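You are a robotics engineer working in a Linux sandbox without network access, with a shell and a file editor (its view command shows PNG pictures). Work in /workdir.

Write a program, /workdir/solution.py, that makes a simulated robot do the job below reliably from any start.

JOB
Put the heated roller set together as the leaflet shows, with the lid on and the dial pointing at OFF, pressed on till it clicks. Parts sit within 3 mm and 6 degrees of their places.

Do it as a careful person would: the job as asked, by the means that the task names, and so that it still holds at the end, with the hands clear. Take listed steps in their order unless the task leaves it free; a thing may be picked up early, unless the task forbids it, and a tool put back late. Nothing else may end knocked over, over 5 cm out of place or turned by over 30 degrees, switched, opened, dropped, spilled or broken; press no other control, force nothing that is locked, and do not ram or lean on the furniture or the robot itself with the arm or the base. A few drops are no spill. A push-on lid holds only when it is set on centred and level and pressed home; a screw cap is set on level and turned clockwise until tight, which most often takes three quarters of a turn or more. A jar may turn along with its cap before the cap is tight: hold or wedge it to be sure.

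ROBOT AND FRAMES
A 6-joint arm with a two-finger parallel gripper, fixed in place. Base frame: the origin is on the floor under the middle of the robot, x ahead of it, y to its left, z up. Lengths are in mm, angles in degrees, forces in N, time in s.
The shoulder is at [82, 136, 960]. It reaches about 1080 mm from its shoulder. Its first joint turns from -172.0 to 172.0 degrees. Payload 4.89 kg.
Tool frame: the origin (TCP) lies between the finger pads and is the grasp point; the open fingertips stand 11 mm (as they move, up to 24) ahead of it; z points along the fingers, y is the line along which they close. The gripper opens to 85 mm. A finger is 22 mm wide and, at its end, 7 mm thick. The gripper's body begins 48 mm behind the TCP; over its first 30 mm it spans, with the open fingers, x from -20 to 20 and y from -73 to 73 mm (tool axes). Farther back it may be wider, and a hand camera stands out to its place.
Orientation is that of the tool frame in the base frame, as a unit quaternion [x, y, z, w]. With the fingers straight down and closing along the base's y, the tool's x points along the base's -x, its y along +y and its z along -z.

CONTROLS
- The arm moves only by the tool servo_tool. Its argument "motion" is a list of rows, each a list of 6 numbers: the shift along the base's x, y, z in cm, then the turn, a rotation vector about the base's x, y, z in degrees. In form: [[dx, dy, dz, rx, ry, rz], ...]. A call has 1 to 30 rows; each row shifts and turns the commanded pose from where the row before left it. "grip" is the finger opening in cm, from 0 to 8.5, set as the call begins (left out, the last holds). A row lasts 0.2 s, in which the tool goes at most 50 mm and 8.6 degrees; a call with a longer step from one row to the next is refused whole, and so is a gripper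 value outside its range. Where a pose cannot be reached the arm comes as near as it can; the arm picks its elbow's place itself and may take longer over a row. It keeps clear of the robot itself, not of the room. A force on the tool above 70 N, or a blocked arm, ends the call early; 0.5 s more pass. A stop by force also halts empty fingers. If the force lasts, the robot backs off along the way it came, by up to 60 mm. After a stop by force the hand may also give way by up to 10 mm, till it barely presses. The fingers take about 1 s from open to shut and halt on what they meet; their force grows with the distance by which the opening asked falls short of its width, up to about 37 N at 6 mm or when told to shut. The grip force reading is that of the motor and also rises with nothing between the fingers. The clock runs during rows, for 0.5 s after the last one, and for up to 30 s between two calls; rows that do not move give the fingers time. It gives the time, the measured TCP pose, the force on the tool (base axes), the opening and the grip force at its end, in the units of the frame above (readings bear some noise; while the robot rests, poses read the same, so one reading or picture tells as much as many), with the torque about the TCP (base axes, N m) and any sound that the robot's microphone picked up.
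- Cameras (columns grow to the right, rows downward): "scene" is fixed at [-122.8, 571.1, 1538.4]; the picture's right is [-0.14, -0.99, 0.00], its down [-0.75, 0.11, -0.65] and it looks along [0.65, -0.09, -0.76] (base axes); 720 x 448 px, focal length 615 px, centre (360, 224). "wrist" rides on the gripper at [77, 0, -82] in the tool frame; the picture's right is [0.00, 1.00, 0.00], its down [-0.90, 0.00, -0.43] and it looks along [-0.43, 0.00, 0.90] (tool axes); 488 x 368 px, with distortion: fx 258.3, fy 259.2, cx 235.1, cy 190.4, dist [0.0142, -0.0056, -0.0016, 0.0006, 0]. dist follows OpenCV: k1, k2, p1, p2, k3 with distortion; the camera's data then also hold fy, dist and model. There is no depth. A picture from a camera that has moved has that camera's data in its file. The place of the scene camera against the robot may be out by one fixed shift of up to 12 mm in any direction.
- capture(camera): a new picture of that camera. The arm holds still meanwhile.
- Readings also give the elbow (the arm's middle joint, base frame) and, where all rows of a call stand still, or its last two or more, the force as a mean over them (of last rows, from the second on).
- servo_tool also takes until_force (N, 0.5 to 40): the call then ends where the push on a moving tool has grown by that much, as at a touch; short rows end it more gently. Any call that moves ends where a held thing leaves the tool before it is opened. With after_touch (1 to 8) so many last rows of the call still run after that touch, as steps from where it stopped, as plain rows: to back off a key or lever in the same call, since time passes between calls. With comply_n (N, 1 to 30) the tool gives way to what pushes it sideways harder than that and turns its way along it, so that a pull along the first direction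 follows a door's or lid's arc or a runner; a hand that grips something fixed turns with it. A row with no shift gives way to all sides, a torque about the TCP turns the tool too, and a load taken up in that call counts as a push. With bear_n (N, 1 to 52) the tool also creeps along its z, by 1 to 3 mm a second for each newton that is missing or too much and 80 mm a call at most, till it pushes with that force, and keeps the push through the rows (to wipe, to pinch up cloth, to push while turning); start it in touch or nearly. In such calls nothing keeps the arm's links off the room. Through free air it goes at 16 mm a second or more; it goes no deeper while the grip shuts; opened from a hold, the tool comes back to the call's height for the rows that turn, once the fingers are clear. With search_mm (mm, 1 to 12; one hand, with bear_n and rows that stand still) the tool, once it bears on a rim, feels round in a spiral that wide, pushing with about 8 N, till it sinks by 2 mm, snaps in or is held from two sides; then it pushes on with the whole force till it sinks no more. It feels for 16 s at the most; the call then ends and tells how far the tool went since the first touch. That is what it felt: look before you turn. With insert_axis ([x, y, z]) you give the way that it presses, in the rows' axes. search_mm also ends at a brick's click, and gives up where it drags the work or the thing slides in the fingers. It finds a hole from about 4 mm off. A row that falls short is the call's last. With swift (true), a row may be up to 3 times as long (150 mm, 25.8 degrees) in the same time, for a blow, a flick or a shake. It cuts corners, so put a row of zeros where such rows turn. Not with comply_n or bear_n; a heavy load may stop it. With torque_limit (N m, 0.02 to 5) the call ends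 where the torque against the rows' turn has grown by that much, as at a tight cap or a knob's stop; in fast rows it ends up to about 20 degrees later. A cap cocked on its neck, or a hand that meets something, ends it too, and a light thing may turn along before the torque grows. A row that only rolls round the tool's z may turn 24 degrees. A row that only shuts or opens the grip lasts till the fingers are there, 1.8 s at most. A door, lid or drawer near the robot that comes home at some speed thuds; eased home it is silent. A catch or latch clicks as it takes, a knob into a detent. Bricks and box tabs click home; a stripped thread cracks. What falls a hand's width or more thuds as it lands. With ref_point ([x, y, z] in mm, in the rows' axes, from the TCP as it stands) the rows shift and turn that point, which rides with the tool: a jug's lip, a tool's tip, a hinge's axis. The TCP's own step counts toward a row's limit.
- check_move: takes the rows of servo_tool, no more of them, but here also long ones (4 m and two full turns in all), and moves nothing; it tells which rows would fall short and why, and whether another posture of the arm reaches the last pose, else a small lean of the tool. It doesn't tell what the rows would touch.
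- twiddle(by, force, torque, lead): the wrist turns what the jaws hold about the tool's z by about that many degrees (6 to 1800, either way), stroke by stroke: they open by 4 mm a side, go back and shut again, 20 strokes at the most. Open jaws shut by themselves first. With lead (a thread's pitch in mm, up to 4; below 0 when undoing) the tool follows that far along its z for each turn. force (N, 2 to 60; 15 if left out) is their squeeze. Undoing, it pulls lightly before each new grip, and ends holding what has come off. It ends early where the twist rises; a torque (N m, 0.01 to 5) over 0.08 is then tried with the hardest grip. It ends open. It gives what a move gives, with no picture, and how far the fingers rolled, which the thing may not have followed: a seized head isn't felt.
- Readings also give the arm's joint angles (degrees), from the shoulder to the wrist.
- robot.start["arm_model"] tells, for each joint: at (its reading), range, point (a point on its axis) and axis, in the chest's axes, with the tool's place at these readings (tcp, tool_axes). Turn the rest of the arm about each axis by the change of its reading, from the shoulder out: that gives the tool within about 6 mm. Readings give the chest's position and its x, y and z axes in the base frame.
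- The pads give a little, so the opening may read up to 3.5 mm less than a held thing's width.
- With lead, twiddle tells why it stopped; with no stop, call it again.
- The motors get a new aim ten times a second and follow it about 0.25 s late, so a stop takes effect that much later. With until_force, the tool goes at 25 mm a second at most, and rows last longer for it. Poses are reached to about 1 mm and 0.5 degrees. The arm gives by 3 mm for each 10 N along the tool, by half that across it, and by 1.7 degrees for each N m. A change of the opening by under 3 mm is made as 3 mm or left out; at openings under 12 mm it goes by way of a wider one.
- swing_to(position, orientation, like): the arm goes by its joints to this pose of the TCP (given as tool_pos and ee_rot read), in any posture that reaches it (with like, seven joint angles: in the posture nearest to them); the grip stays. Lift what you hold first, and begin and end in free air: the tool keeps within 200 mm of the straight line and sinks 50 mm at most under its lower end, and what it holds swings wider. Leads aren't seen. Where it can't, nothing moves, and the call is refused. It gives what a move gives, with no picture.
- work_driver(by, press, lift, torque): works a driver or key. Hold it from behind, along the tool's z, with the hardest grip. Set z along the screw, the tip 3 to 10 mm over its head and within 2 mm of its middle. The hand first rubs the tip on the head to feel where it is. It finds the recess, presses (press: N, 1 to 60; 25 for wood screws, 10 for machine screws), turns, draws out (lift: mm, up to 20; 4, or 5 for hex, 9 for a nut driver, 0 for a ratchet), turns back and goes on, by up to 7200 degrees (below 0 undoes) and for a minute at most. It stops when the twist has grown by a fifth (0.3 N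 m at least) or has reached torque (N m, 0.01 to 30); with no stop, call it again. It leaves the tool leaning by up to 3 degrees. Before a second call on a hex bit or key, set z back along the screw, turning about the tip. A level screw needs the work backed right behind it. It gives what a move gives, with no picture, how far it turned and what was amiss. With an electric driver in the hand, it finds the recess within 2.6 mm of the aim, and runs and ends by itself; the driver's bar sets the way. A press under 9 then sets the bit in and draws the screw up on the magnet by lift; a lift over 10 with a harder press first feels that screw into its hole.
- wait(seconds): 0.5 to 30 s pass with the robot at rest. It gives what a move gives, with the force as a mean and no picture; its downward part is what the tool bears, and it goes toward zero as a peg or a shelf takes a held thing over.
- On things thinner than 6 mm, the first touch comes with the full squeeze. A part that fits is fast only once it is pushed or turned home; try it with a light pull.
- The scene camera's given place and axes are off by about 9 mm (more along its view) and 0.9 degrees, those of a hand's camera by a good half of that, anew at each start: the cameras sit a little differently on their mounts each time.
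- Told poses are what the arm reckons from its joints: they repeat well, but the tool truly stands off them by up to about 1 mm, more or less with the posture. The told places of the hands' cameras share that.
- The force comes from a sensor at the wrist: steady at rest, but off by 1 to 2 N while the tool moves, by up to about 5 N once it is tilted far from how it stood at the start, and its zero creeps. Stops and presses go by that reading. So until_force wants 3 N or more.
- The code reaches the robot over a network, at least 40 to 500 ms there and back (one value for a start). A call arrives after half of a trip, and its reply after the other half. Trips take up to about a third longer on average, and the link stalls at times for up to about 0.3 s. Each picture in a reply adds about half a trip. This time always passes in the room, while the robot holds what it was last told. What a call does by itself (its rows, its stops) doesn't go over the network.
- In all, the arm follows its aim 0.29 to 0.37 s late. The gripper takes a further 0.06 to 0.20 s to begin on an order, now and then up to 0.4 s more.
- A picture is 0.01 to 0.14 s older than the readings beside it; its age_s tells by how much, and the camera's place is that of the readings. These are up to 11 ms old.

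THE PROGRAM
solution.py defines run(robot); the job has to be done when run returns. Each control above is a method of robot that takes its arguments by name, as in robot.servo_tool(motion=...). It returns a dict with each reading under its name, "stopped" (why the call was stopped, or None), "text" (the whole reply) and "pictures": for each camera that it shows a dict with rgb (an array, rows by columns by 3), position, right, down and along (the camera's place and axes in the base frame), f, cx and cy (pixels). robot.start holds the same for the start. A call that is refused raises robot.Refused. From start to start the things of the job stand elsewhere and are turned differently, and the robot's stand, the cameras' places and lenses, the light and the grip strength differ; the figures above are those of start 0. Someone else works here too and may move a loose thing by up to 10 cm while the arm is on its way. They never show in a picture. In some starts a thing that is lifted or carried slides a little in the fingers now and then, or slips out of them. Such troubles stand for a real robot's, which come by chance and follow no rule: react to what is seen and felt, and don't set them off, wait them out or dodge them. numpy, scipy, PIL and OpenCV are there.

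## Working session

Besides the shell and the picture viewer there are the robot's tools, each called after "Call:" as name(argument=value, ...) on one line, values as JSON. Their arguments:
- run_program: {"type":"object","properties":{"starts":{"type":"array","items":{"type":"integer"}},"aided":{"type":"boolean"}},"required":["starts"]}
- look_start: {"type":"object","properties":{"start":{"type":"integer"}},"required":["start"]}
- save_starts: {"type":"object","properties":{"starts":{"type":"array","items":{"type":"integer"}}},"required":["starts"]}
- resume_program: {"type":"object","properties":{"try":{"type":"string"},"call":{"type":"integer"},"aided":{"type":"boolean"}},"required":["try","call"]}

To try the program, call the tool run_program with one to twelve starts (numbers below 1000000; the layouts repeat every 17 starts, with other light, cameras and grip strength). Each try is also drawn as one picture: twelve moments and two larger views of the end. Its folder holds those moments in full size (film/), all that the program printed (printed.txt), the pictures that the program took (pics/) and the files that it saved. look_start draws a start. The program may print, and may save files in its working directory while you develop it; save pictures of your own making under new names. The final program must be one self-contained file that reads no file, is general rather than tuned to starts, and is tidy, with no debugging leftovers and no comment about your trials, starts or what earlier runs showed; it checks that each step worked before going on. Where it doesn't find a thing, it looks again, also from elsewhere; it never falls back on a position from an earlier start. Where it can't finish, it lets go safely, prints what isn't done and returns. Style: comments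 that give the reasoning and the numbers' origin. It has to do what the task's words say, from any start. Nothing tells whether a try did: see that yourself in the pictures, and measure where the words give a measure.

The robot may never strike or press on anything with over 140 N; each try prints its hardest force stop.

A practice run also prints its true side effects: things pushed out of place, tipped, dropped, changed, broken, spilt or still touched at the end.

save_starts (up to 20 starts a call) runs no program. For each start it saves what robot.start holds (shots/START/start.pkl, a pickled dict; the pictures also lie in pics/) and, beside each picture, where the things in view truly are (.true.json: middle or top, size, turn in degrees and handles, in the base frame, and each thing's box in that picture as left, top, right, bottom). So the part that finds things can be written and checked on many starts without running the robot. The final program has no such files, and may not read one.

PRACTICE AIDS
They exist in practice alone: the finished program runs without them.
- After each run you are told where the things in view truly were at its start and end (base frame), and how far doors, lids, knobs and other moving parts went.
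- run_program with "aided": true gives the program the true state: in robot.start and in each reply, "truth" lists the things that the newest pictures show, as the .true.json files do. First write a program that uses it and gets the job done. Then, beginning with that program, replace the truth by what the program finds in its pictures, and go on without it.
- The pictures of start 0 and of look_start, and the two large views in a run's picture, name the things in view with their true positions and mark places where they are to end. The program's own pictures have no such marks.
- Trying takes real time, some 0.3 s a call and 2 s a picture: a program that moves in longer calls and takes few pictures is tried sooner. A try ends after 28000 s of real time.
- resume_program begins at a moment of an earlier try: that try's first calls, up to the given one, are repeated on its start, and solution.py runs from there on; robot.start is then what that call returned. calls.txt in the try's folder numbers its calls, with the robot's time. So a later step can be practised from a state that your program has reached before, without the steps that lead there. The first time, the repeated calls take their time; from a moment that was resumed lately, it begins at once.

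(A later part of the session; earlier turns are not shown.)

```bash
cd /workdir; cat > /tmp/a.py <<'E'
import pickle,json,cv2,numpy as np
for i in range(17):
    t=json.load(open(f'shots/{i}/pics/000_scene.true.json'))['things']
    b=[x for x in t if x['name']=='heated roller base'][0]
    print(i,b['centre'],b['yaw'],b['size'], len(t))
    for x in t:
        if x is not b: print('    ',x['name'],x['centre'],x['size'],x['yaw'],{k:v for k,v in x.items() if k not in('name','centre','size','yaw','box','tilt','foot_top_z')})
E
python3 /tmp/a.py | head -150; python3 /tmp/a.py | grep -v '^ '
```

```text
0 [547.0, 577.0, 783.0] 40.0 [190.0, 170.0, 86.0] 16
     grey heat guard [434.0, 765.0, 754.0] [166.0, 106.0, 28.0] -43.0 {}
     large heated roller [455.0, 409.0, 768.0] [40.0, 40.0, 56.0] -180.0 {}
     large roller clamp [408.0, 477.0, 758.0] [39.0, 34.0, 36.0] -14.0 {}
     medium heated roller [289.0, 722.0, 768.0] [34.0, 34.0, 56.0] 50.0 {}
     medium roller clamp [291.0, 534.0, 758.0] [33.0, 29.0, 36.0] -128.0 {}
     large heated roller [369.0, 535.0, 768.0] [40.0, 40.0, 56.0] -39.0 {}
     large roller clamp [406.0, 361.0, 758.0] [39.0, 34.0, 36.0] 105.0 {}
     small heated roller [501.0, 342.0, 768.0] [29.0, 29.0, 56.0] -18.0 {}
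     small roller clamp [408.0, 663.0, 758.0] [29.0, 25.0, 36.0] -106.0 {}
     small heated roller [261.0, 646.0, 768.0] [29.0, 29.0, 56.0] -78.0 {}
     small roller clamp [282.0, 471.0, 758.0] [29.0, 25.0, 36.0] 36.0 {}
     clear roller lid [712.0, 455.0, 785.0] [175.0, 115.0, 90.0] 126.0 {}
     purple heat dial [635.0, 285.0, 748.0] [26.0, 26.0, 17.0] -99.0 {}
     folded pink t-shirt [785.0, 213.0, 770.0] [163.0, 178.0, 20.0] -44.0 {}
     folded teal t-shirt [776.0, 209.0, 750.0] [163.0, 178.0, 20.0] -46.0 {}
1 [597.0, 639.0, 783.0] -49.0 [190.0, 170.0, 86.0] 14
     grey heat guard [567.0, 892.0, 754.0] [166.0, 106.0, 28.0] 26.0 {}
     large heated roller [549.0, 443.0, 768.0] [40.0, 40.0, 56.0] 39.0 {}
     large roller clamp [373.0, 766.0, 758.0] [39.0, 34.0, 36.0] -66.0 {}
     medium heated roller [448.0, 723.0, 768.0] [34.0, 34.0, 56.0] -4.0 {}
     medium roller clamp [757.0, 669.0, 758.0] [33.0, 29.0, 36.0] 42.0 {}
     large heated roller [487.0, 530.0, 768.0] [40.0, 40.0, 56.0] -154.0 {}
     large roller clamp [736.0, 256.0, 758.0] [39.0, 34.0, 36.0] -111.0 {}
     small heated roller [745.0, 367.0, 768.0] [29.0, 29.0, 56.0] -45.0 {}
     small roller clamp [390.0, 585.0, 758.0] [29.0, 25.0, 36.0] 56.0 {}
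     small heated roller [296.0, 678.0, 768.0] [29.0, 29.0, 56.0] -73.0 {}
     small roller clamp [601.0, 392.0, 758.0] [29.0, 25.0, 36.0] -130.0 {}
     clear roller lid [777.0, 496.0, 785.0] [175.0, 115.0, 90.0] -37.0 {}
     purple heat dial [641.0, 331.0, 748.0] [26.0, 26.0, 17.0] 166.0 {}
2 [807.0, 188.0, 783.0] -86.0 [190.0, 170.0, 86.0] 14
     grey heat guard [838.0, 429.0, 754.0] [166.0, 106.0, 28.0] -89.0 {}
     large heated roller [729.0, 34.0, 768.0] [40.0, 40.0, 56.0] 1.0 {}
     large roller clamp [730.0, 487.0, 758.0] [39.0, 34.0, 36.0] -6.0 {}
     medium heated roller [620.0, 420.0, 768.0] [34.0, 34.0, 56.0] -50.0 {}
     medium roller clamp [674.0, 188.0, 758.0] [33.0, 29.0, 36.0] -2.0 {}
     large heated roller [626.0, 316.0, 768.0] [40.0, 40.0, 56.0] 154.0 {}
     large roller clamp [601.0, -9.0, 758.0] [39.0, 34.0, 36.0] 145.0 {}
     small heated roller [665.0, -83.0, 768.0] [29.0, 29.0, 56.0] -117.0 {}
     small roller clamp [671.0, 111.0, 758.0] [29.0, 25.0, 36.0] 138.0 {}
     small heated roller [687.0, 378.0, 768.0] [29.0, 29.0, 56.0] -100.0 {}
     small roller clamp [940.0, 227.0, 758.0] [29.0, 25.0, 36.0] 162.0 {}
     clear roller lid [891.0, -24.0, 785.0] [175.0, 115.0, 90.0] -85.0 {}
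     purple heat dial [612.0, 72.0, 748.0] [26.0, 26.0, 17.0] -122.0 {}
3 [334.0, -631.0, 783.0] -129.0 [190.0, 170.0, 86.0] 14
     grey heat guard [582.0, -531.0, 754.0] [166.0, 106.0, 28.0] -131.0 {}
     large heated roller [126.0, -620.0, 768.0] [40.0, 40.0, 56.0] 174.0 {}
     large roller clamp [382.0, -439.0, 758.0] [39.0, 34.0, 36.0] 152.0 {}
     medium heated roller [287.0, -431.0, 768.0] [34.0, 34.0, 56.0] 179.0 {}
     medium roller clamp [198.0, -731.0, 758.0] [33.0, 29.0, 36.0] -50.0 {}
     large heated roller [249.0, -505.0, 768.0] [40.0, 40.0, 56.0] -22.0 {}
     large roller clamp [196.0, -575.0, 758.0] [39.0, 34.0, 36.0] 85.0 {}
     small heated roller [91.0, -725.0, 768.0] [29.0, 29.0, 56.0] 22.0 {}
     small roller clamp [474.0, -473.0, 758.0] [29.0, 25.0, 36.0] -104.0 {}
     small heated roller [397.0, -360.0, 768.0] [29.0, 29.0, 56.0] -112.0 {}
     small roller clamp [413.0, -745.0, 758.0] [29.0, 25.0, 36.0] 126.0 {}
     clear roller lid [245.0, -860.0, 785.0] [175.0, 115.0, 90.0] -143.0 {}
     purple heat dial [63.0, -661.0, 748.0] [26.0, 26.0, 17.0] -178.0 {}
4 [510.0, 655.0, 783.0] 28.0 [190.0, 170.0, 86.0] 14
     grey heat guard [429.0, 886.0, 754.0] [166.0, 106.0, 28.0] -49.0 {}
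     large heated roller [452.0, 472.0, 768.0] [40.0, 40.0, 56.0] -161.0 {}
     large roller clamp [338.0, 750.0, 758.0] [39.0, 34.0, 36.0] 21.0 {}
     medium heated roller [312.0, 686.0, 768.0] [34.0, 34.0, 56.0] -175.0 {}
     medium roller clamp [341.0, 503.0, 758.0] [33.0, 29.0, 36.0] -66.0 {}
     large heated roller [228.0, 636.0, 768.0] [40.0, 40.0, 56.0] -145.0 {}
     large roller clamp [301.0, 566.0, 758.0] [39.0, 34.0, 36.0] -70.0 {}
     small heated roller [526.0, 404.0, 768.0] [29.0, 29.0, 56.0] 142.0 {}
     small roller clamp [384.0, 542.0, 758.0] [29.0, 25.0, 36.0] -138.0 {}
     small heated roller [182.0, 722.0, 768.0] [29.0, 29.0, 56.0] 129.0 {}
     small roller clamp [588.0, 389.0, 758.0] [29.0, 25.0, 36.0] 125.0 {}
     clear roller lid [684.0, 507.0, 785.0] [175.0, 115.0, 90.0] -34.0 {}
     purple heat dial [604.0, 312.0, 748.0] [26.0, 26.0, 17.0] -7.0 {}
5 [460.0, 592.0, 783.0] -61.0 [190.0, 170.0, 86.0] 14
     grey heat guard [382.0, 834.0, 754.0] [166.0, 106.0, 28.0] -41.0 {}
     large heated roller [377.0, 402.0, 768.0] [40.0, 40.0, 56.0] 140.0 {}
     large roller clamp [349.0, 722.0, 758.0] [39.0, 34.0, 36.0] -105.0 {}
     medium heated roller [229.0, 690.0, 768.0] [34.0, 34.0, 56.0] -71.0 {}
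     medium roller clamp [498.0, 398.0, 758.0] [33.0, 29.0, 36.0] 7.0 {}
     large heated roller [199.0, 635.0, 768.0] [40.0, 40.0, 56.0] -129.0 {}
     large roller clamp [178.0, 538.0, 758.0] [39.0, 34.0, 36.0] 91.0 {}
     small heated roller [496.0, 319.0, 768.0] [29.0, 29.0, 56.0] -78.0 {}
     small roller clamp [333.0, 469.0, 758.0] [29.0, 25.0, 36.0] 177.0 {}
     small heated roller [120.0, 653.0, 768.0] [29.0, 29.0, 56.0] 177.0 {}
     small roller clamp [549.0, 261.0, 758.0] [29.0, 25.0, 36.0] -106.0 {}
     clear roller lid [674.0, 474.0, 785.0] [175.0, 115.0, 90.0] -52.0 {}
     purple heat dial [566.0, 377.0, 748.0] [26.0, 26.0, 17.0] 114.0 {}
6 [511.0, 681.0, 783.0] 147.0 [190.0, 170.0, 86.0] 14
     grey heat guard [396.0, 878.0, 754.0] [166.0, 106.0, 28.0] 122.0 {}
     large heated roller [442.0, 437.0, 768.0] [40.0, 40.0, 56.0] 177.0 {}
     large roller clamp [216.0, 787.0, 758.0] [39.0, 34.0, 36.0] 46.0 {}
     medium heated roller [329.0, 728.0, 768.0] [34.0, 34.0, 56.0] -102.0 {}
     medium roller clamp [533.0, 421.0, 758.0] [33.0, 29.0, 36.0] 164.0 {}
     large heated roller [326.0, 600.0, 768.0] [40.0, 40.0, 56.0] 66.0 {}
     large roller clamp [517.0, 355.0, 758.0] [39.0, 34.0, 36.0] -43.0 {}
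     small heated roller [598.0, 446.0, 768.0] [29.0, 29.0, 56.0] 99.0 {}
     small roller clamp [283.0, 665.0, 758.0] [29.0, 25.0, 36.0] 147.0 {}
     small heated roller [259.0, 755.0, 768.0] [29.0, 29.0, 56.0] -33.0 {}
     small roller clamp [408.0, 541.0, 758.0] [29.0, 25.0, 36.0] 104.0 {}
     clear roller lid [699.0, 519.0, 785.0] [175.0, 115.0, 90.0] -35.0 {}
     purple heat dial [615.0, 220.0, 748.0] [26.0, 26.0, 17.0] -76.0 {}
7 [459.0, 637.0, 783.0] -47.0 [190.0, 170.0, 86.0] 16
     grey heat guard [388.0, 855.0, 754.0] [166.0, 106.0, 28.0] 142.0 {}
     large heated roller [425.0, 439.0, 768.0] [40.0, 40.0, 56.0] -101.0 {}
     large roller clamp [234.0, 641.0, 758.0] [39.0, 34.0, 36.0] -161.0 {}
     medium heated roller [307.0, 749.0, 768.0] [34.0, 34.0, 56.0] -22.0 {}
     medium roller clamp [596.0, 689.0, 758.0] [33.0, 29.0, 36.0] 28.0 {}
     large heated roller [297.0, 607.0, 768.0] [40.0, 40.0, 56.0] -102.0 {}
     large roller clamp [492.0, 379.0, 758.0] [39.0, 34.0, 36.0] 170.0 {}
     small heated roller [604.0, 339.0, 768.0] [29.0, 29.0, 56.0] -178.0 {}
     small roller clamp [502.0, 490.0, 758.0] [29.0, 25.0, 36.0] -65.0 {}
     small heated roller [164.0, 656.0, 768.0] [29.0, 29.0, 56.0] -156.0 {}
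     small roller clamp [516.0, 791.0, 758.0] [29.0, 25.0, 36.0] -7.0 {}
     clear roller lid [654.0, 542.0, 785.0] [175.0, 115.0, 90.0] 63.0 {}
     purple heat dial [600.0, 230.0, 748.0] [26.0, 26.0, 17.0] -36.0 {}
     folded pink t-shirt [785.0, 283.0, 770.0] [163.0, 178.0, 20.0] -44.0 {}
     folded teal t-shirt [776.0, 280.0, 750.0] [163.0, 178.0, 20.0] -46.0 {}
8 [567.0, 659.0, 783.0] -50.0 [190.0, 170.0, 86.0] 14
     grey heat guard [497.0, 879.0, 754.0] [166.0, 106.0, 28.0] -46.0 {}
     large heated roller [524.0, 489.0, 768.0] [40.0, 40.0, 56.0] -24.0 {}
     large roller clamp [690.0, 759.0, 758.0] [39.0, 34.0, 36.0] -60.0 {}
     medium heated roller [405.0, 764.0, 768.0] [34.0, 34.0, 56.0] -159.0 {}
     medium roller clamp [657.0, 370.0, 758.0] [33.0, 29.0, 36.0] 38.0 {}
     large heated roller [380.0, 652.0, 768.0] [40.0, 40.0, 56.0] -108.0 {}
     large roller clamp [721.0, 389.0, 758.0] [39.0, 34.0, 36.0] -30.0 {}
     small heated roller [664.0, 454.0, 768.0] [29.0, 29.0, 56.0] 90.0 {}
     small roller clamp [369.0, 845.0, 758.0] [29.0, 25.0, 36.0] -115.0 {}
     small heated roller [337.0, 736.0, 768.0] [29.0, 29.0, 56.0] 109.0 {}
     small roller clamp [410.0, 574.0, 758.0] [29.0, 25.0, 36.0] 120.0 {}
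     clear roller lid [787.0, 527.0, 785.0] [175.0, 115.0, 90.0] -21.0 {}
     purple heat dial [703.0, 282.0, 748.0] [26.0, 26.0, 17.0] 118.0 {}
9 [560.0, 670.0, 783.0] -138.0 [190.0, 170.0, 86.0] 14
     grey heat guard [486.0, 879.0, 754.0] [166.0, 106.0, 28.0] -44.0 {}
     large heated roller [617.0, 490.0, 768.0] [40.0, 40.0, 56.0] 40.0 {}
     large roller clamp [451.0, 547.0, 758.0] [39.0, 34.0, 36.0] 59.0 {}
     medium heated roller [346.0, 772.0, 768.0] [34.0, 34.0, 56.0] -34.0 {}
     medium roller clamp [653.0, 541.0, 758.0] [33.0, 29.0, 36.0] -95.0 {}
     large heated roller [347.0, 652.0, 768.0] [40.0, 40.0, 56.0] -51.0 {}
     large roller clamp [652.0, 378.0, 758.0] [39.0, 34.0, 36.0] -44.0 {}
     small heated roller [755.0, 446.0, 768.0] [29.0, 29.0, 56.0] -47.0 {}
     small roller clamp [455.0, 767.0, 758.0] [29.0, 25.0, 36.0] 117.0 {}
     small heated roller [248.0, 766.0, 768.0] [29.0, 29.0, 56.0] -159.0 {}
     small roller clamp [394.0, 614.0, 758.0] [29.0, 25.0, 36.0] -70.0 {}
     clear roller lid [791.0, 569.0, 785.0] [175.0, 115.0, 90.0] -42.0 {}
     purple heat dial [711.0, 471.0, 748.0] [26.0, 26.0, 17.0] -34.0 {}
10 [534.0, 533.0, 783.0] -41.0 [190.0, 170.0, 86.0] 14
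     grey heat guard [470.0, 779.0, 754.0] [166.0, 106.0, 28.0] -42.0 {}
     large heated roller [488.0, 365.0, 768.0] [40.0, 40.0, 56.0] -112.0 {}
     large roller clamp [336.0, 623.0, 758.0] [39.0, 34.0, 36.0] 138.0 {}
     medium heated roller [335.0, 712.0, 768.0] [34.0, 34.0, 56.0] -70.0 {}
     medium roller clamp [614.0, 650.0, 758.0] [33.0, 29.0, 36.0] -61.0 {}
0 [547.0, 577.0, 783.0] 40.0 [190.0, 170.0, 86.0] 16
1 [597.0, 639.0, 783.0] -49.0 [190.0, 170.0, 86.0] 14
2 [807.0, 188.0, 783.0] -86.0 [190.0, 170.0, 86.0] 14
3 [334.0, -631.0, 783.0] -129.0 [190.0, 170.0, 86.0] 14
4 [510.0, 655.0, 783.0] 28.0 [190.0, 170.0, 86.0] 14
5 [460.0, 592.0, 783.0] -61.0 [190.0, 170.0, 86.0] 14
6 [511.0, 681.0, 783.0] 147.0 [190.0, 170.0, 86.0] 14
7 [459.0, 637.0, 783.0] -47.0 [190.0, 170.0, 86.0] 16
8 [567.0, 659.0, 783.0] -50.0 [190.0, 170.0, 86.0] 14
9 [560.0, 670.0, 783.0] -138.0 [190.0, 170.0, 86.0] 14
10 [534.0, 533.0, 783.0] -41.0 [190.0, 170.0, 86.0] 14
11 [562.0, 649.0, 783.0] -44.0 [190.0, 170.0, 86.0] 14
12 [536.0, 587.0, 783.0] -45.0 [190.0, 170.0, 86.0] 14
13 [604.0, 576.0, 783.0] -139.0 [190.0, 170.0, 86.0] 14
14 [618.0, 597.0, 783.0] 48.0 [190.0, 170.0, 86.0] 14
15 [542.0, 571.0, 783.0] -43.0 [190.0, 170.0, 86.0] 14
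16 [597.0, 718.0, 783.0] -141.0 [190.0, 170.0, 86.0] 14Exception ignored on flushing sys.stdout:
BrokenPipeError: [Errno 32] Broken pipe
```

View /workdir/runs/002_start7/pics/000_scene.png

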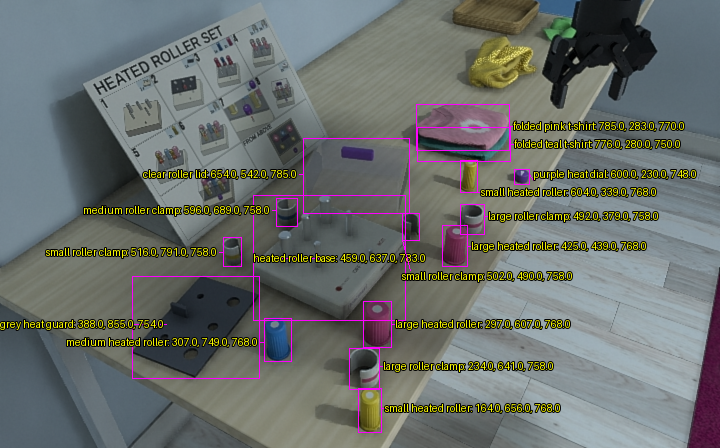

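```bash
cd /workdir; cat > /tmp/a.py <<'E'
import pickle,json,cv2,numpy as np
s=pickle.load(open('shots/0/start.pkl','rb'))
p=s['pictures']['scene']
def ray(u,v): return p['along']+p['right']*(u-p['cx'])/p['f']+p['down']*(v-p['cy'])/p['f']
def onz(u,v,z):
    d=ray(u,v); return p['position']+d*(z-p['position'][2])/d[2]
a=onz(88,294,740);b=onz(291,158,740);print(a,b,np.linalg.norm(a-b))
e=(b-a)/np.linalg.norm(b-a)
# top right
d=ray(216,0); t=((b-p['position'])@e)/(d@e); c=p['position']+d*t; print(c,np.linalg.norm(c-b),np.degrees(np.arcsin((c-b)[2]/np.linalg.norm(c-b))))
E
python3 /tmp/a.py
```

```text
[477.73663706 915.53859885 740.        ] [743.4046779  580.76058423 740.        ] 427.38253005413947
[ 864.12815287  676.56248184 1002.37661352] 304.29204444854486 59.57045598178726
```

```bash
cd /workdir; mkdir -p dev; cat > dev/lib0.py <<'E'
import numpy as np, cv2, pickle, json, time
from scipy.spatial.transform import Rotation as Rot
def down(yaw):
    # tool pointing down; tool x (camera side) points along yaw
    c,s=np.cos(np.radians(yaw)),np.sin(np.radians(yaw))
    x=np.array([c,s,0.]); z=np.array([0,0,-1.]); return np.column_stack([x,np.cross(z,x),z])
CAM_T=np.array([77.,0,-82]); CAM_R=np.array([[0,1,0],[-0.9024,0,-0.4309],[-0.4309,0,0.9024]]).T
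def cam_pose(eye,target,downhint):
    a=np.array(target,float)-eye; a/=np.linalg.norm(a)
    r=np.cross(downhint,a); r/=np.linalg.norm(r); d=np.cross(a,r)
    R=np.column_stack([r,d,a])@CAM_R.T
    return np.array(eye)-R@CAM_T,R
class Arm:
    def __init__(s,robot):
        s.r=robot; s.last=robot.start; s.n=0
    @property
    def p(s): return np.array(s.last['tool_pos'])
    @property
    def R(s): return Rot.from_quat(s.last['ee_rot']).as_matrix()
    def servo(s,**k):
        s.last=s.r.servo_tool(**k)
        if s.last['stopped']: print('STOP',s.last['stopped'])
        return s.last
    def move(s,p,R=None,step=45,**k):
        R=s.R if R is None else R
        d=np.array(p)-s.p; rv=Rot.from_matrix(R@s.R.T).as_rotvec(degrees=True)
        n=int(max(1,np.ceil(np.linalg.norm(d)/step),np.ceil(np.linalg.norm(rv)/8)))
        row=[*(d/n/10),*(rv/n)]
        row=[float(x) for x in row]
        while n>0:
            m=min(n,30); n-=m
            r=s.servo(motion=[row]*m,**k)
            if r['stopped']: break
        return r
    def snap(s,name,cam='wrist'):
        r=s.r.capture(camera=cam)
        pickle.dump(r,open(name+'.pkl','wb'))
        return r
E
cat dev/lib0.py > solution.py; cat >> solution.py <<'E'
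def run(robot):
    A=Arm(robot)
    print(robot.start['truth'])
    a=np.array([477.7,915.5,740]);b=np.array([743.4,580.8,740]);c=np.array([864.1,676.6,1002.4])
    e=(b-a);u=c-b; n=np.cross(e,u); n/=np.linalg.norm(n); un=u/np.linalg.norm(u)
    r=A.move([500,400,1100],down(-140)); print(r['text'], r.keys(), r['pictures'].keys())
    for i,(fx,fy,d) in enumerate([(.5,.5,330),(.15,.72,170),(.38,.72,170),(.62,.72,170),(.85,.72,170),(.85,.45,170),(.62,.45,170),(.38,.45,170),(.15,.45,170),(.27,.25,190),(.73,.25,190)]):
        t=a+e*fx+u*fy
        nn=n+0.25*un; nn/=np.linalg.norm(nn)
        p,R=cam_pose(t+nn*d,t,un)
        r=A.move(p,R); print(i,p,A.p,r['joint angles'])
        r=A.snap(f'leaf{i}')
    print(r['text'],r.keys())
E
```

```text
(no output)
```

Call:
run_program(starts=[0], aided=true)

```text
start 0: the program ran to its end; ended at 22 s after 23 calls; force stops 0; side effects: none; picture: runs/003_start0/film.png
truly, at the start (base frame, mm): heated roller base middle [547.0, 577.0, 783.0], turned 40.0 degrees; grey heat guard middle [434.0, 765.0, 754.0], turned -43.0 degrees; large heated roller middle [455.0, 409.0, 768.0], turned -180.0 degrees; large roller clamp middle [408.0, 477.0, 758.0], turned -14.0 degrees; medium heated roller middle [289.0, 722.0, 768.0], turned 50.0 degrees; medium roller clamp middle [291.0, 534.0, 758.0], turned -128.0 degrees; large heated roller middle [369.0, 535.0, 768.0], turned -39.0 degrees; large roller clamp middle [406.0, 361.0, 758.0], turned 105.0 degrees; small heated roller middle [501.0, 342.0, 768.0], turned -18.0 degrees; small roller clamp middle [408.0, 663.0, 758.0], turned -106.0 degrees; small heated roller middle [261.0, 646.0, 768.0], turned -78.0 degrees; small roller clamp middle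 [282.0, 471.0, 758.0], turned 36.0 degrees; clear roller lid middle [712.0, 455.0, 785.0], turned 126.0 degrees; purple heat dial middle [635.0, 285.0, 748.0], turned -99.0 degrees; folded pink t-shirt middle [785.0, 213.0, 770.0], turned -44.0 degrees; folded teal t-shirt middle [776.0, 209.0, 750.0], turned -46.0 degrees
truly, at the end (base frame, mm): heated roller base middle [547.0, 577.0, 783.0], turned 40.0 degrees; grey heat guard middle [434.0, 765.0, 754.0], turned -43.0 degrees; large heated roller middle [455.0, 409.0, 768.0], turned -180.0 degrees; large roller clamp middle [408.0, 477.0, 758.0], turned -14.0 degrees; medium heated roller middle [289.0, 722.0, 768.0], turned 50.0 degrees; medium roller clamp middle [291.0, 534.0, 758.0], turned -128.0 degrees; large heated roller middle [369.0, 535.0, 768.0], turned -39.0 degrees; large roller clamp middle [406.0, 361.0, 758.0], turned 105.0 degrees; small heated roller middle [501.0, 342.0, 768.0], turned -18.0 degrees; small roller clamp middle [408.0, 663.0, 758.0], turned -106.0 degrees; small heated roller middle [261.0, 646.0, 768.0], turned -78.0 degrees; small roller clamp middle [282.0, 471.0, 758.0], turned 36.0 degrees; clear roller lid middle [712.0, 455.0, 785.0], turned 126.0 degrees; purple heat dial middle [635.0, 285.0, 748.0], turned -99.0 degrees; leaflet middle [663.0, 814.0, 873.0], turned -51.0 degrees
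clear roller lid', 'centre': [712.0, 455.0, 785.0], 'size': [175.0, 115.0, 90.0], 'yaw': 126.0, 'tilt': 0, 'foot_top_z': [740.0, 830.0]}, {'name': 'purple heat dial', 'centre': [635.0, 285.0, 748.0], 'size': [26.0, 26.0, 17.0], 'yaw': -99.0, 'tilt': 0, 'foot_top_z': [740.0, 757.0]}, {'name': 'folded pink t-shirt', 'centre': [785.0, 213.0, 770.0], 'size': [163.0, 178.0, 20.0], 'yaw': -44.0, 'tilt': 0, 'foot_top_z': [758.0, 782.0]}, {'name': 'folded teal t-shirt', 'centre': [776.0, 209.0, 750.0], 'size': [163.0, 178.0, 20.0], 'yaw': -46.0, 'tilt': 0, 'foot_top_z': [738.0, 762.0]}]
time: 3.2
tool_pos: [500.6, 399.5, 1099.8]
ee_rot: [-0.343, 0.939, 0.001, -0.001]
ft_force: [-0.1, 0.4, 0.3]
wrist_torque: [-0.04, 0.0, 0.0]
gripper_width: 85.2
grasp_force: 0.0
joint angles: [29.2, 12.1, 0.0, 82.7, 94.7, 89.9, -10.9]
elbow: [134.9, 49.9, 1375.0]
joints allow a turn about the tool's z of: [180.0, -160.0]
chest position: [0.1, 0.1, 960.0]
chest axes: [[1.0, 0.0, 0.0], [0.0, 1.0, 0.0], [0.0, 0.0, 1.0]] dict_keys(['stopped', 'text', 'time', 'tool_pos', 'ee_rot', 'ft_force', 'wrist_torque', 'gripper_width', 'grasp_force', 'joint angles', 'elbow', "joints allow a turn about the tool's z of", 'chest position', 'chest axes', 'truth', 'pictures']) dict_keys([])
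0 [ 565.07652496  712.0376343  1051.64416242] [ 565.1  712.8 1051.6] [46.7, 44.6, 0.0, 47.8, 111.9, 93.0, 8.0]
1 [588.07569967 921.26247394 997.30562011] [ 575.1  807.5 1026.5] [50.5, 69.2, 0.0, 4.8, 94.0, 94.2, 11.2]
2 [649.18669967 844.28147394 997.30562011] [ 577.3  808.1 1024.9] [50.4, 71.0, 0.0, 1.4, 92.5, 94.1, 11.1]
3 [712.95469967 763.95347394 997.30562011] [ 588.2  803.5 1022.1] [49.6, 71.3, 0.0, 1.2, 92.8, 93.8, 10.3]
4 [774.06569967 686.97247394 997.30562011] [ 680.1  743.7 1008.7] [42.6, 72.3, 0.0, 1.2, 94.1, 91.2, 3.7]
5 [741.47669967 661.10647394 926.45762011] [741.4 660.6 926.8] [35.8, 61.1, 0.0, 35.7, 117.2, 89.1, -2.2]
6 [680.36569967 738.08747394 926.45762011] [680.  738.5 925.8] [42.4, 65.9, 0.0, 26.1, 111.9, 91.6, 3.8]
7 [616.59769967 818.41547394 926.45762011] [624.2 808.2 926.4] [48.0, 77.5, 0.0, 2.7, 100.3, 93.1, 9.2]
8 [555.48669967 895.39647394 926.45762011] [619.2 811.8 926.2] [48.4, 78.2, 0.0, 1.2, 99.6, 93.2, 9.5]
9 [552.05067783 827.19699398 887.9859379 ] [552.7 827.  887.8] [52.3, 67.0, 0.0, 29.6, 116.2, 94.5, 13.0]
10 [674.27267783 673.23499398 887.9859379 ] [673.1 673.  887.6] [39.2, 55.5, 0.0, 52.3, 127.8, 89.9, 0.5]
taken dict_keys(['stopped', 'text', 'taken', 'truth', 'pictures'])
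```

```bash
cd /workdir; ls -R runs/003_start0 | head -80; cat runs/003_start0/calls.txt | cut -c1-200| head; cat > dev/mont.py <<'E'
import sys,cv2,numpy as np
# mont.py out cols scale files...
out,cols,sc=sys.argv[1],int(sys.argv[2]),float(sys.argv[3])
ims=[]
for f in sys.argv[4:]:
    im=cv2.imread(f); im=cv2.resize(im,None,fx=sc,fy=sc,interpolation=cv2.INTER_CUBIC if sc>1 else cv2.INTER_AREA)
    cv2.putText(im,f.split('/')[-1][:-4],(3,14),0,.5,(0,0,255),1); ims.append(im)
H=max(i.shape[0] for i in ims);W=max(i.shape[1] for i in ims)
ims=[cv2.copyMakeBorder(i,0,H-i.shape[0],0,W-i.shape[1],0) for i in ims]
while len(ims)%cols: ims.append(ims[0]*0)
cv2.imwrite(out,np.vstack([np.hstack(ims[i:i+cols]) for i in range(0,len(ims),cols)]))
E
python3 dev/mont.py /tmp/m.png 3 1 runs/003_start0/pics/*wrist.png
```

```text
runs/003_start0:
calls.txt
film
film.png
leaf0.pkl
leaf1.pkl
leaf10.pkl
leaf2.pkl
leaf3.pkl
leaf4.pkl
leaf5.pkl
leaf6.pkl
leaf7.pkl
leaf8.pkl
leaf9.pkl
pics
printed.txt
solution.py

runs/003_start0/film:
00_0s.png
01_0s.png
02_5s.png
03_5s.png
04_11s.png
05_11s.png
06_17s.png
07_17s.png
08_22s.png
09_22s.png
10_22s.png
11_22s.png

runs/003_start0/pics:
000_scene.json
000_scene.png
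000_wrist.json
000_wrist.png
004_wrist.json
004_wrist.png
006_wrist.json
006_wrist.png
008_wrist.json
008_wrist.png
010_wrist.json
010_wrist.png
013_wrist.json
013_wrist.png
015_wrist.json
015_wrist.png
017_wrist.json
017_wrist.png
020_wrist.json
020_wrist.png
022_wrist.json
022_wrist.png
024_wrist.json
024_wrist.png
027_wrist.json
027_wrist.png
1 3.2 s servo_tool
2 5.5 s servo_tool
3 5.5 s capture
4 7.0 s servo_tool
5 7.1 s capture
6 8.0 s servo_tool
7 8.1 s capture
8 9.9 s servo_tool
9 10.0 s capture
10 11.3 s servo_tool
```

View /tmp/m.png

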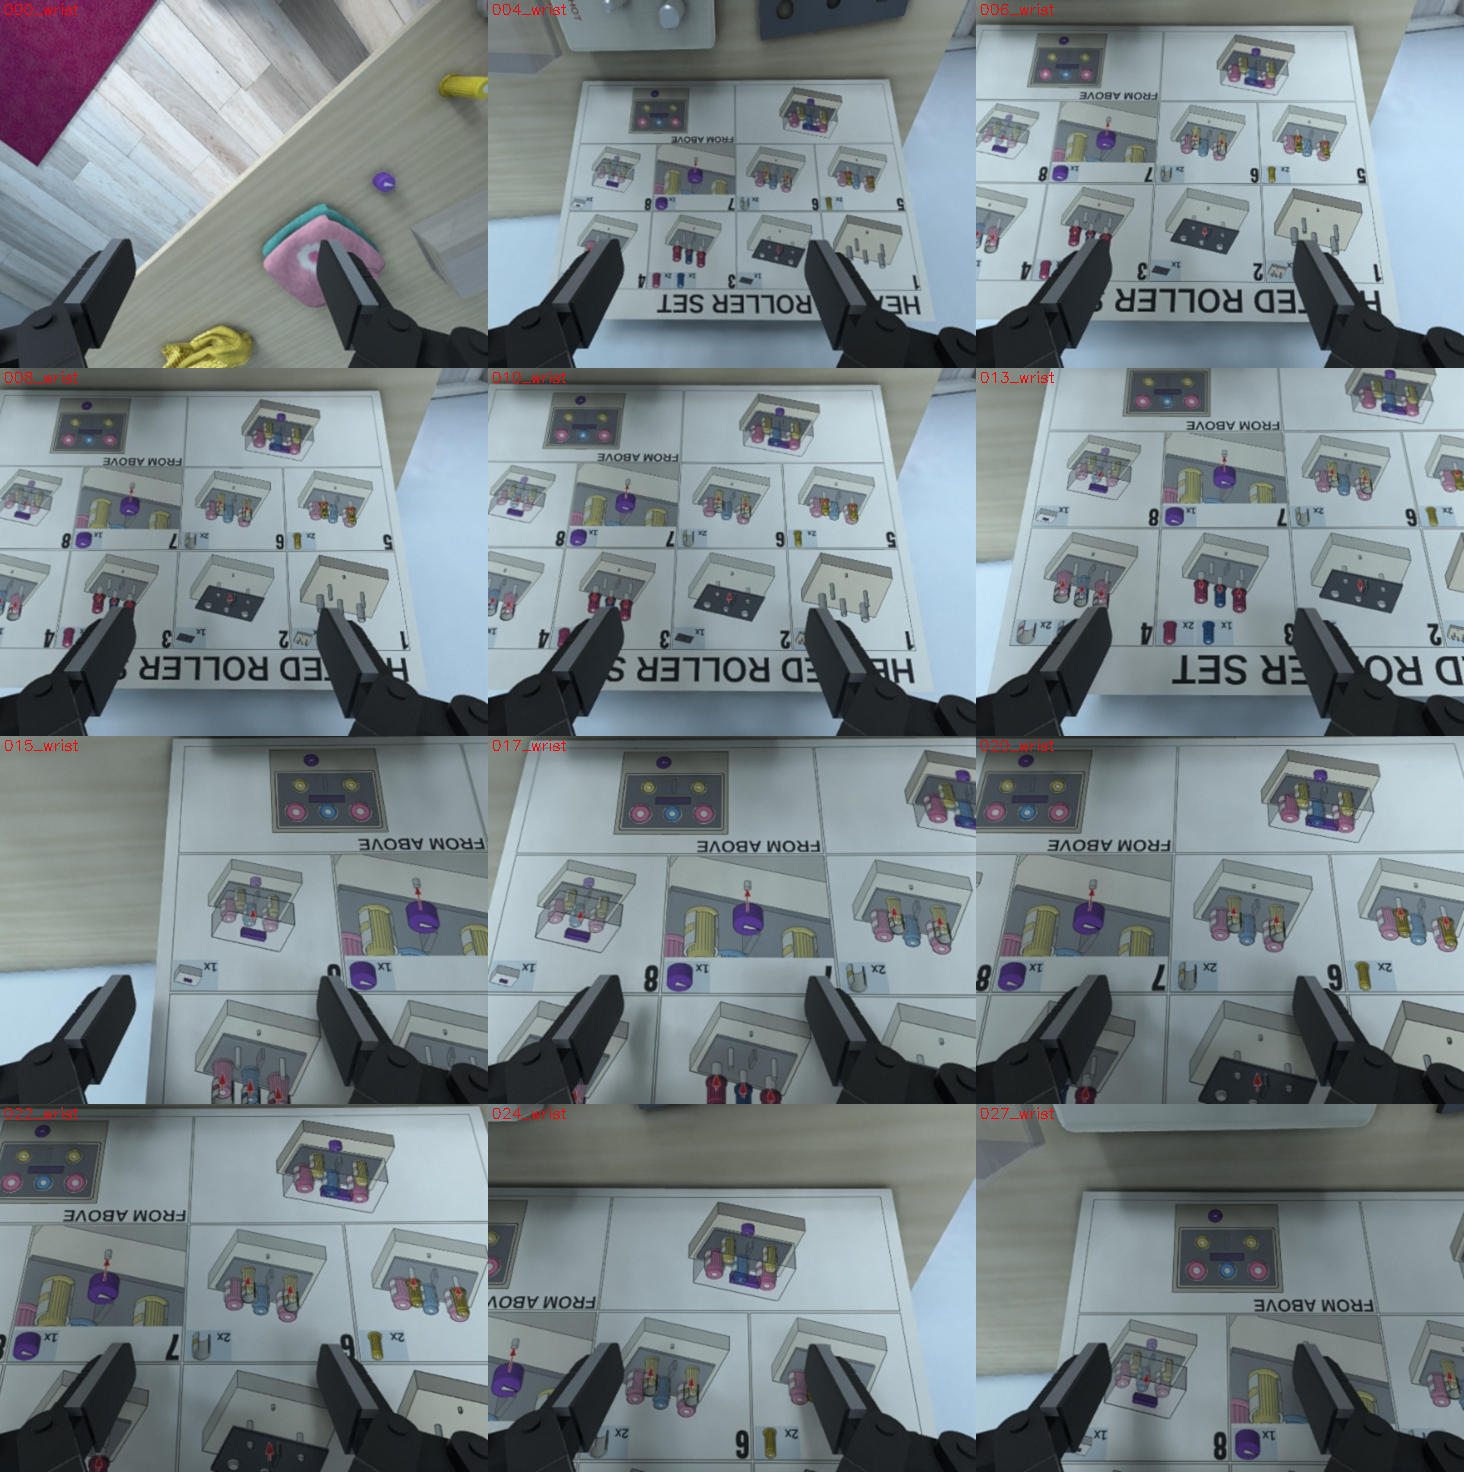

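```bash
cd /workdir; cat > /tmp/a.py <<'E'
import cv2,numpy as np
def crop(f,x0,y0,x1,y1,s):
    im=cv2.imread(f'runs/003_start0/pics/{f}_wrist.png')[y0:y1,x0:x1][::-1,::-1]
    im=np.clip(im.astype(float)*1.5,0,255).astype(np.uint8)
    return cv2.resize(im,None,fx=s,fy=s,interpolation=cv2.INTER_CUBIC)
a=crop('015',262,5,392,105,6);b=crop('024',195,95,325,195,6);c=crop('022',203,120,333,220,6);d=crop('017',175,125,305,225,6)
cv2.imwrite('/tmp/m.png',np.vstack([np.hstack([a,b]),np.hstack([c,d])]))
E
python3 /tmp/a.py
```

```text
(no output)
```

View /tmp/m.png

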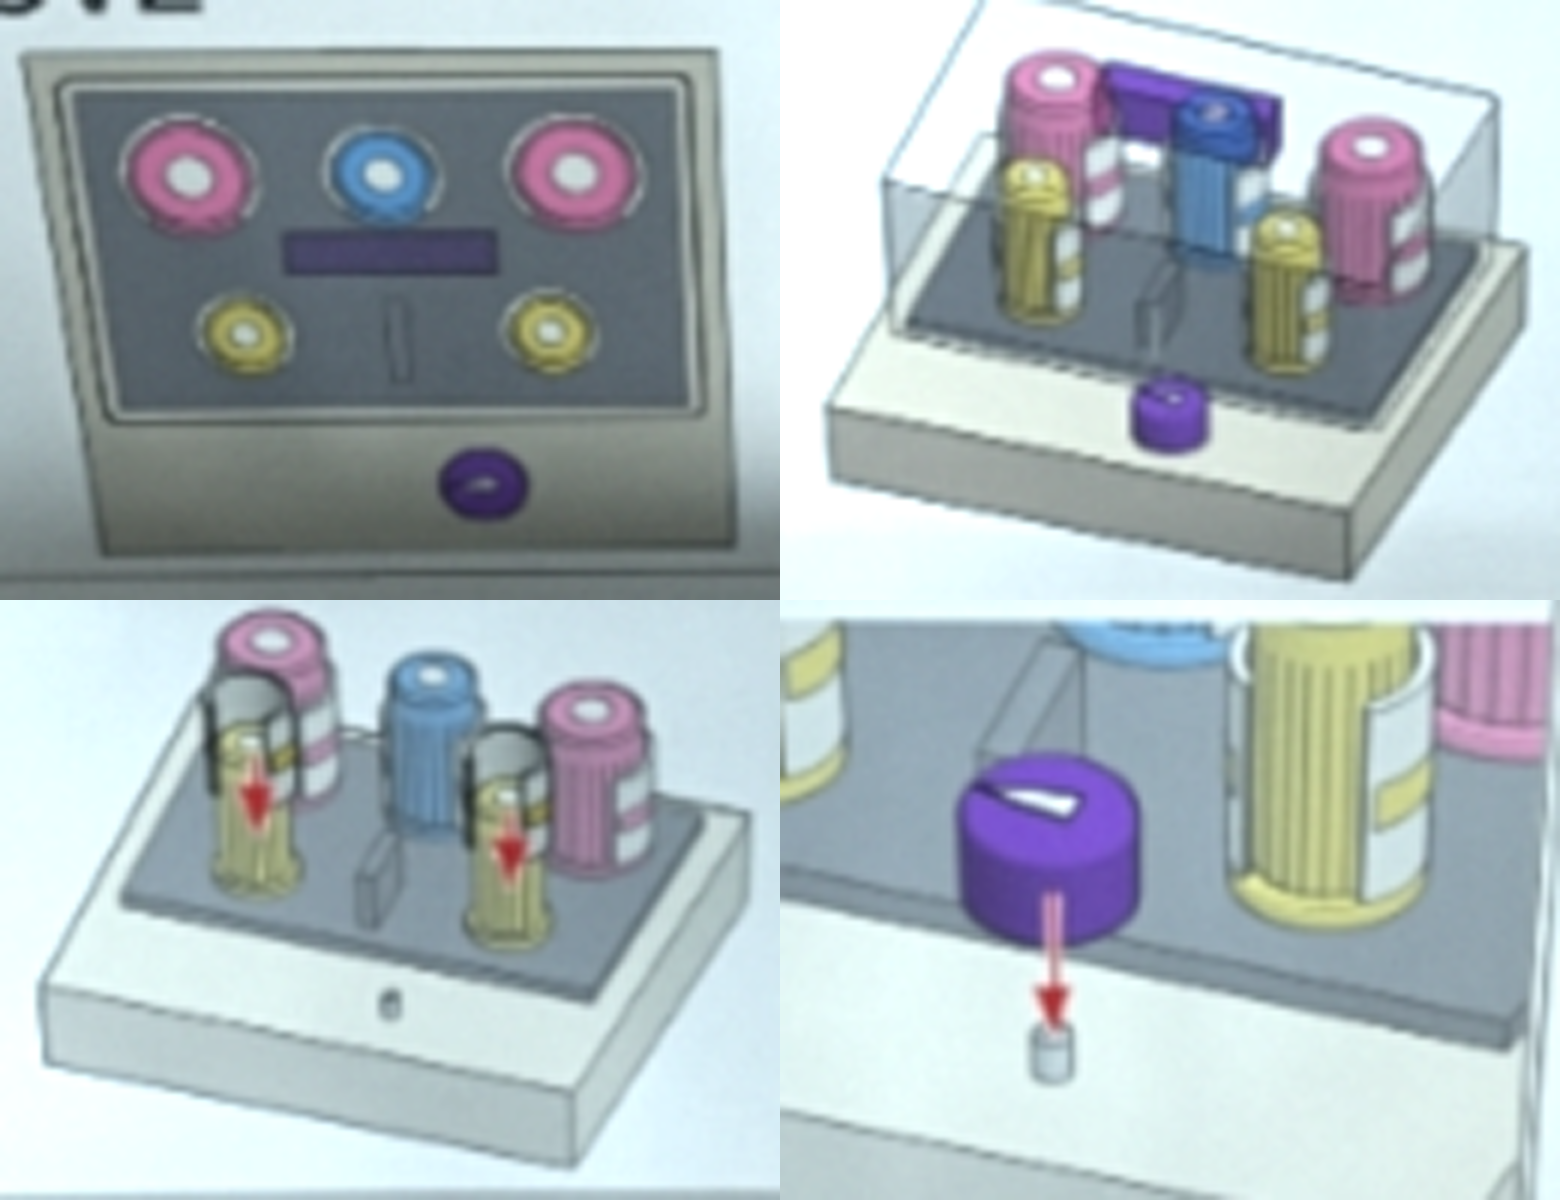

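```bash
cd /workdir; cat dev/lib0.py > solution.py; cat >> solution.py <<'E'
def look(A,t,d,yaw,lean=0):
    # camera at distance d; lean=25.5 is the tool straight down
    h=np.array([np.cos(np.radians(yaw)),np.sin(np.radians(yaw)),0])
    l=np.radians(lean)
    eye=np.array(t)+d*(h*np.sin(l)+np.array([0,0,np.cos(l)]))
    p,R=cam_pose(eye,t,-h)
    return p,R
def run(robot):
    A=Arm(robot)
    T={}
    for x in robot.start['truth']: T.setdefault(x['name'],[]).append(x)
    r=A.move([450,400,1050],down(-140))
    k=0
    def go(t,d,yaw,lean,name):
        p,R=look(A,t,d,yaw,lean)
        r=A.move(p,R); r=A.move(p,R); print(name,p.round(),A.p,r['joint angles'])
        A.snap(name)
    b=[547,577,790]
    for yaw,d,lean in [(220,260,0),(220,180,0),(220,200,25.5),(160,200,25.5),(100,220,25.5),(160,260,25.5),(220,220,45),(280,200,25.5),(310,200,25.5),(310,200,50),(340,220,25.5),(280,260,25.5)]:
        go(b,d,yaw,lean,f'base{k}'); k+=1
    A.move([450,600,1000],down(-140))
    for n,zz in [('grey heat guard',745),('large roller clamp',765),('small roller clamp',765),('medium roller clamp',765),('large heated roller',785),('small heated roller',785),('medium heated roller',785),('purple heat dial',755),('clear roller lid',800)]:
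        c=T[n][-1 if 'clamp' in n else 0]['centre']; t=[c[0],c[1],zz]
        big='guard' in n or 'lid' in n
        A.move(A.p*[1,1,0]+[0,0,930]); A.move([c[0],c[1],930],down(220))
        for yaw,d,lean in [(220,190 if big else 145,0),(220,190 if big else 150,25.5),(220,200 if big else 150,55)]:
            go(t,d,yaw,lean,f'p{k}'); k+=1
E
```

```text
(no output)
```

Call:
run_program(starts=[0], aided=true)

```text
start 0: the program ran to its end; ended at 138 s after 137 calls; force stops 0; side effects: none; picture: runs/004_start0/film.png
truly, at the start (base frame, mm): heated roller base middle [547.0, 577.0, 783.0], turned 40.0 degrees; grey heat guard middle [434.0, 765.0, 754.0], turned -43.0 degrees; large heated roller middle [455.0, 409.0, 768.0], turned -180.0 degrees; large roller clamp middle [408.0, 477.0, 758.0], turned -14.0 degrees; medium heated roller middle [289.0, 722.0, 768.0], turned 50.0 degrees; medium roller clamp middle [291.0, 534.0, 758.0], turned -128.0 degrees; large heated roller middle [369.0, 535.0, 768.0], turned -39.0 degrees; large roller clamp middle [406.0, 361.0, 758.0], turned 105.0 degrees; small heated roller middle [501.0, 342.0, 768.0], turned -18.0 degrees; small roller clamp middle [408.0, 663.0, 758.0], turned -106.0 degrees; small heated roller middle [261.0, 646.0, 768.0], turned -78.0 degrees; small roller clamp middle [282.0, 471.0, 758.0], turned 36.0 degrees; clear roller lid middle [712.0, 455.0, 785.0], turned 126.0 degrees; purple heat dial middle [635.0, 285.0, 748.0], turned -99.0 degrees; folded pink t-shirt middle [785.0, 213.0, 770.0], turned -44.0 degrees; folded teal t-shirt middle [776.0, 209.0, 750.0], turned -46.0 degrees
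truly, at the end (base frame, mm): heated roller base middle [547.0, 577.0, 783.0], turned 40.0 degrees; grey heat guard middle [434.0, 765.0, 754.0], turned -43.0 degrees; large heated roller middle [455.0, 409.0, 768.0], turned -180.0 degrees; large roller clamp middle [408.0, 477.0, 758.0], turned -14.0 degrees; medium heated roller middle [289.0, 722.0, 768.0], turned 50.0 degrees; medium roller clamp middle [291.0, 534.0, 758.0], turned -128.0 degrees; large heated roller middle [369.0, 535.0, 768.0], turned -39.0 degrees; large roller clamp middle [406.0, 361.0, 758.0], turned 105.0 degrees; small heated roller middle [501.0, 342.0, 768.0], turned -18.0 degrees; small roller clamp middle [408.0, 663.0, 758.0], turned -106.0 degrees; small heated roller middle [261.0, 646.0, 768.0], turned -78.0 degrees; small roller clamp middle [282.0, 471.0, 758.0], turned 36.0 degrees; clear roller lid middle [712.0, 455.0, 785.0], turned 126.0 degrees; purple heat dial middle [635.0, 285.0, 748.0], turned -99.0 degrees; folded pink t-shirt middle [785.0, 213.0, 770.0], turned -44.0 degrees; folded teal t-shirt middle [776.0, 209.0, 750.0], turned -46.0 degrees
[28.0, 41.3, 0.0, 75.1, 111.3, 66.1, -103.0]
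base10 [564. 571. 907.] [563.8 571.4 906.1] [38.4, 41.4, 0.0, 68.1, 109.4, 89.9, -121.6]
base11 [553. 543. 943.] [553.6 542.5 941.8] [37.3, 35.9, 0.0, 71.9, 107.5, 90.3, -63.1]
p12 [460. 787. 828.] [444.6 772.5 884.9] [53.8, 74.9, 0.0, 4.7, 69.2, 87.3, 13.4]
p13 [430. 762. 834.] [430.2 762.  834.3] [55.0, 57.9, 0.0, 48.4, 106.3, 90.0, 15.1]
p14 [391. 729. 826.] [391.5 729.4 825.9] [58.7, 46.1, 0.0, 86.7, 161.3, 99.1, 16.0]
p15 [432. 383. 803.] [432.6 383.2 803.1] [32.8, 33.2, 0.0, 96.7, 104.6, 93.1, -6.6]
p16 [415. 369. 818.] [415.  368.3 817.9] [30.9, 19.6, 0.0, 120.4, 139.8, 90.0, -9.1]
p17 [394. 351. 818.] [393.8 350.8 817.2] [27.0, 20.7, 0.0, 144.1, 193.8, 83.6, -11.2]
p18 [308. 493. 803.] [307.9 492.8 802.8] [47.7, 34.3, 0.0, 94.8, 103.9, 86.8, 7.1]
p19 [291. 479. 818.] [291.9 479.  818.1] [49.6, 21.7, 0.0, 117.0, 138.5, 90.0, 9.6]
p20 [270. 461. 818.] [270.3 461.2 817.3] [53.2, 23.0, 0.0, 138.2, 190.0, 96.3, 11.7]
p21 [317. 556. 803.] [317.1 554.9 803.3] [50.5, 40.8, 0.0, 83.0, 98.7, 85.2, 9.3]
p22 [300. 542. 818.] [299.9 541.8 819. ] [52.9, 27.7, 0.0, 107.1, 134.9, 89.6, 13.1]
p23 [279. 524. 818.] [278.7 523.6 817.3] [57.3, 27.5, 0.0, 128.4, 184.5, 98.4, 15.0]
p24 [481. 431. 823.] [481.4 430.9 822.7] [33.9, 39.2, 0.0, 82.4, 96.5, 92.7, -5.6]
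p25 [464. 417. 838.] [464.7 417.2 838. ] [32.6, 24.8, 0.0, 107.9, 132.4, 90.1, -7.2]
p26 [443. 399. 838.] [443.5 398.9 837.6] [29.9, 21.9, 0.0, 132.6, 183.2, 85.0, -8.9]
p27 [527. 364. 823.] [527.3 364.2 822.7] [27.1, 38.1, 0.0, 84.5, 97.6, 95.3, -11.6]
p28 [510. 350. 838.] [510.4 350.  838.6] [24.1, 23.5, 0.0, 109.9, 133.3, 89.7, -16.2]
p29 [489. 332. 838.] [489.6 331.5 837.1] [18.6, 20.6, 0.0, 134.6, 182.9, 79.8, -18.8]
p30 [315. 744. 823.] [315.2 743.6 822.6] [58.7, 65.9, 0.0, 31.6, 73.0, 81.8, 16.9]
p31 [298. 730. 838.] [298.6 730.3 838. ] [61.9, 46.0, 0.0, 70.4, 116.4, 90.2, 21.9]
p32 [277. 712. 838.] [277.5 712.5 837.9] [67.0, 40.0, 0.0, 95.9, 162.6, 103.2, 24.0]
p33 [661. 307. 793.] [661.3 306.9 793.4] [18.7, 50.0, 0.0, 67.4, 93.5, 98.6, -19.2]
p34 [644. 293. 808.] [644.8 292.9 808.3] [14.9, 35.2, 0.0, 95.7, 130.6, 90.3, -25.2]
p35 [623. 275. 808.] [622.6 275.2 806.9] [7.6, 31.6, 0.0, 121.0, 178.1, 74.6, -28.8]
p36 [738. 477. 883.] [730.8 470.5 893.7] [26.9, 74.8, 0.0, 3.0, 59.2, 94.3, -12.3]
p37 [708. 452. 889.] [708.3 452.5 889.2] [25.1, 46.2, 0.0, 61.9, 108.0, 89.8, -14.9]
p38 [669. 419. 881.] [669.7 419.7 881. ] [21.2, 33.5, 0.0, 100.0, 161.7, 81.1, -16.5]
```

```bash
cd /workdir; F=($(ls runs/004_start0/pics/*wrist.png)); python3 dev/mont.py /tmp/m.png 3 1 ${F[@]:1:12};  python3 dev/mont.py /tmp/m2.png 3 1 ${F[@]:13:12}; python3 dev/mont.py /tmp/m3.png 3 1 ${F[@]:25:15}
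```

```text
(no output)
```

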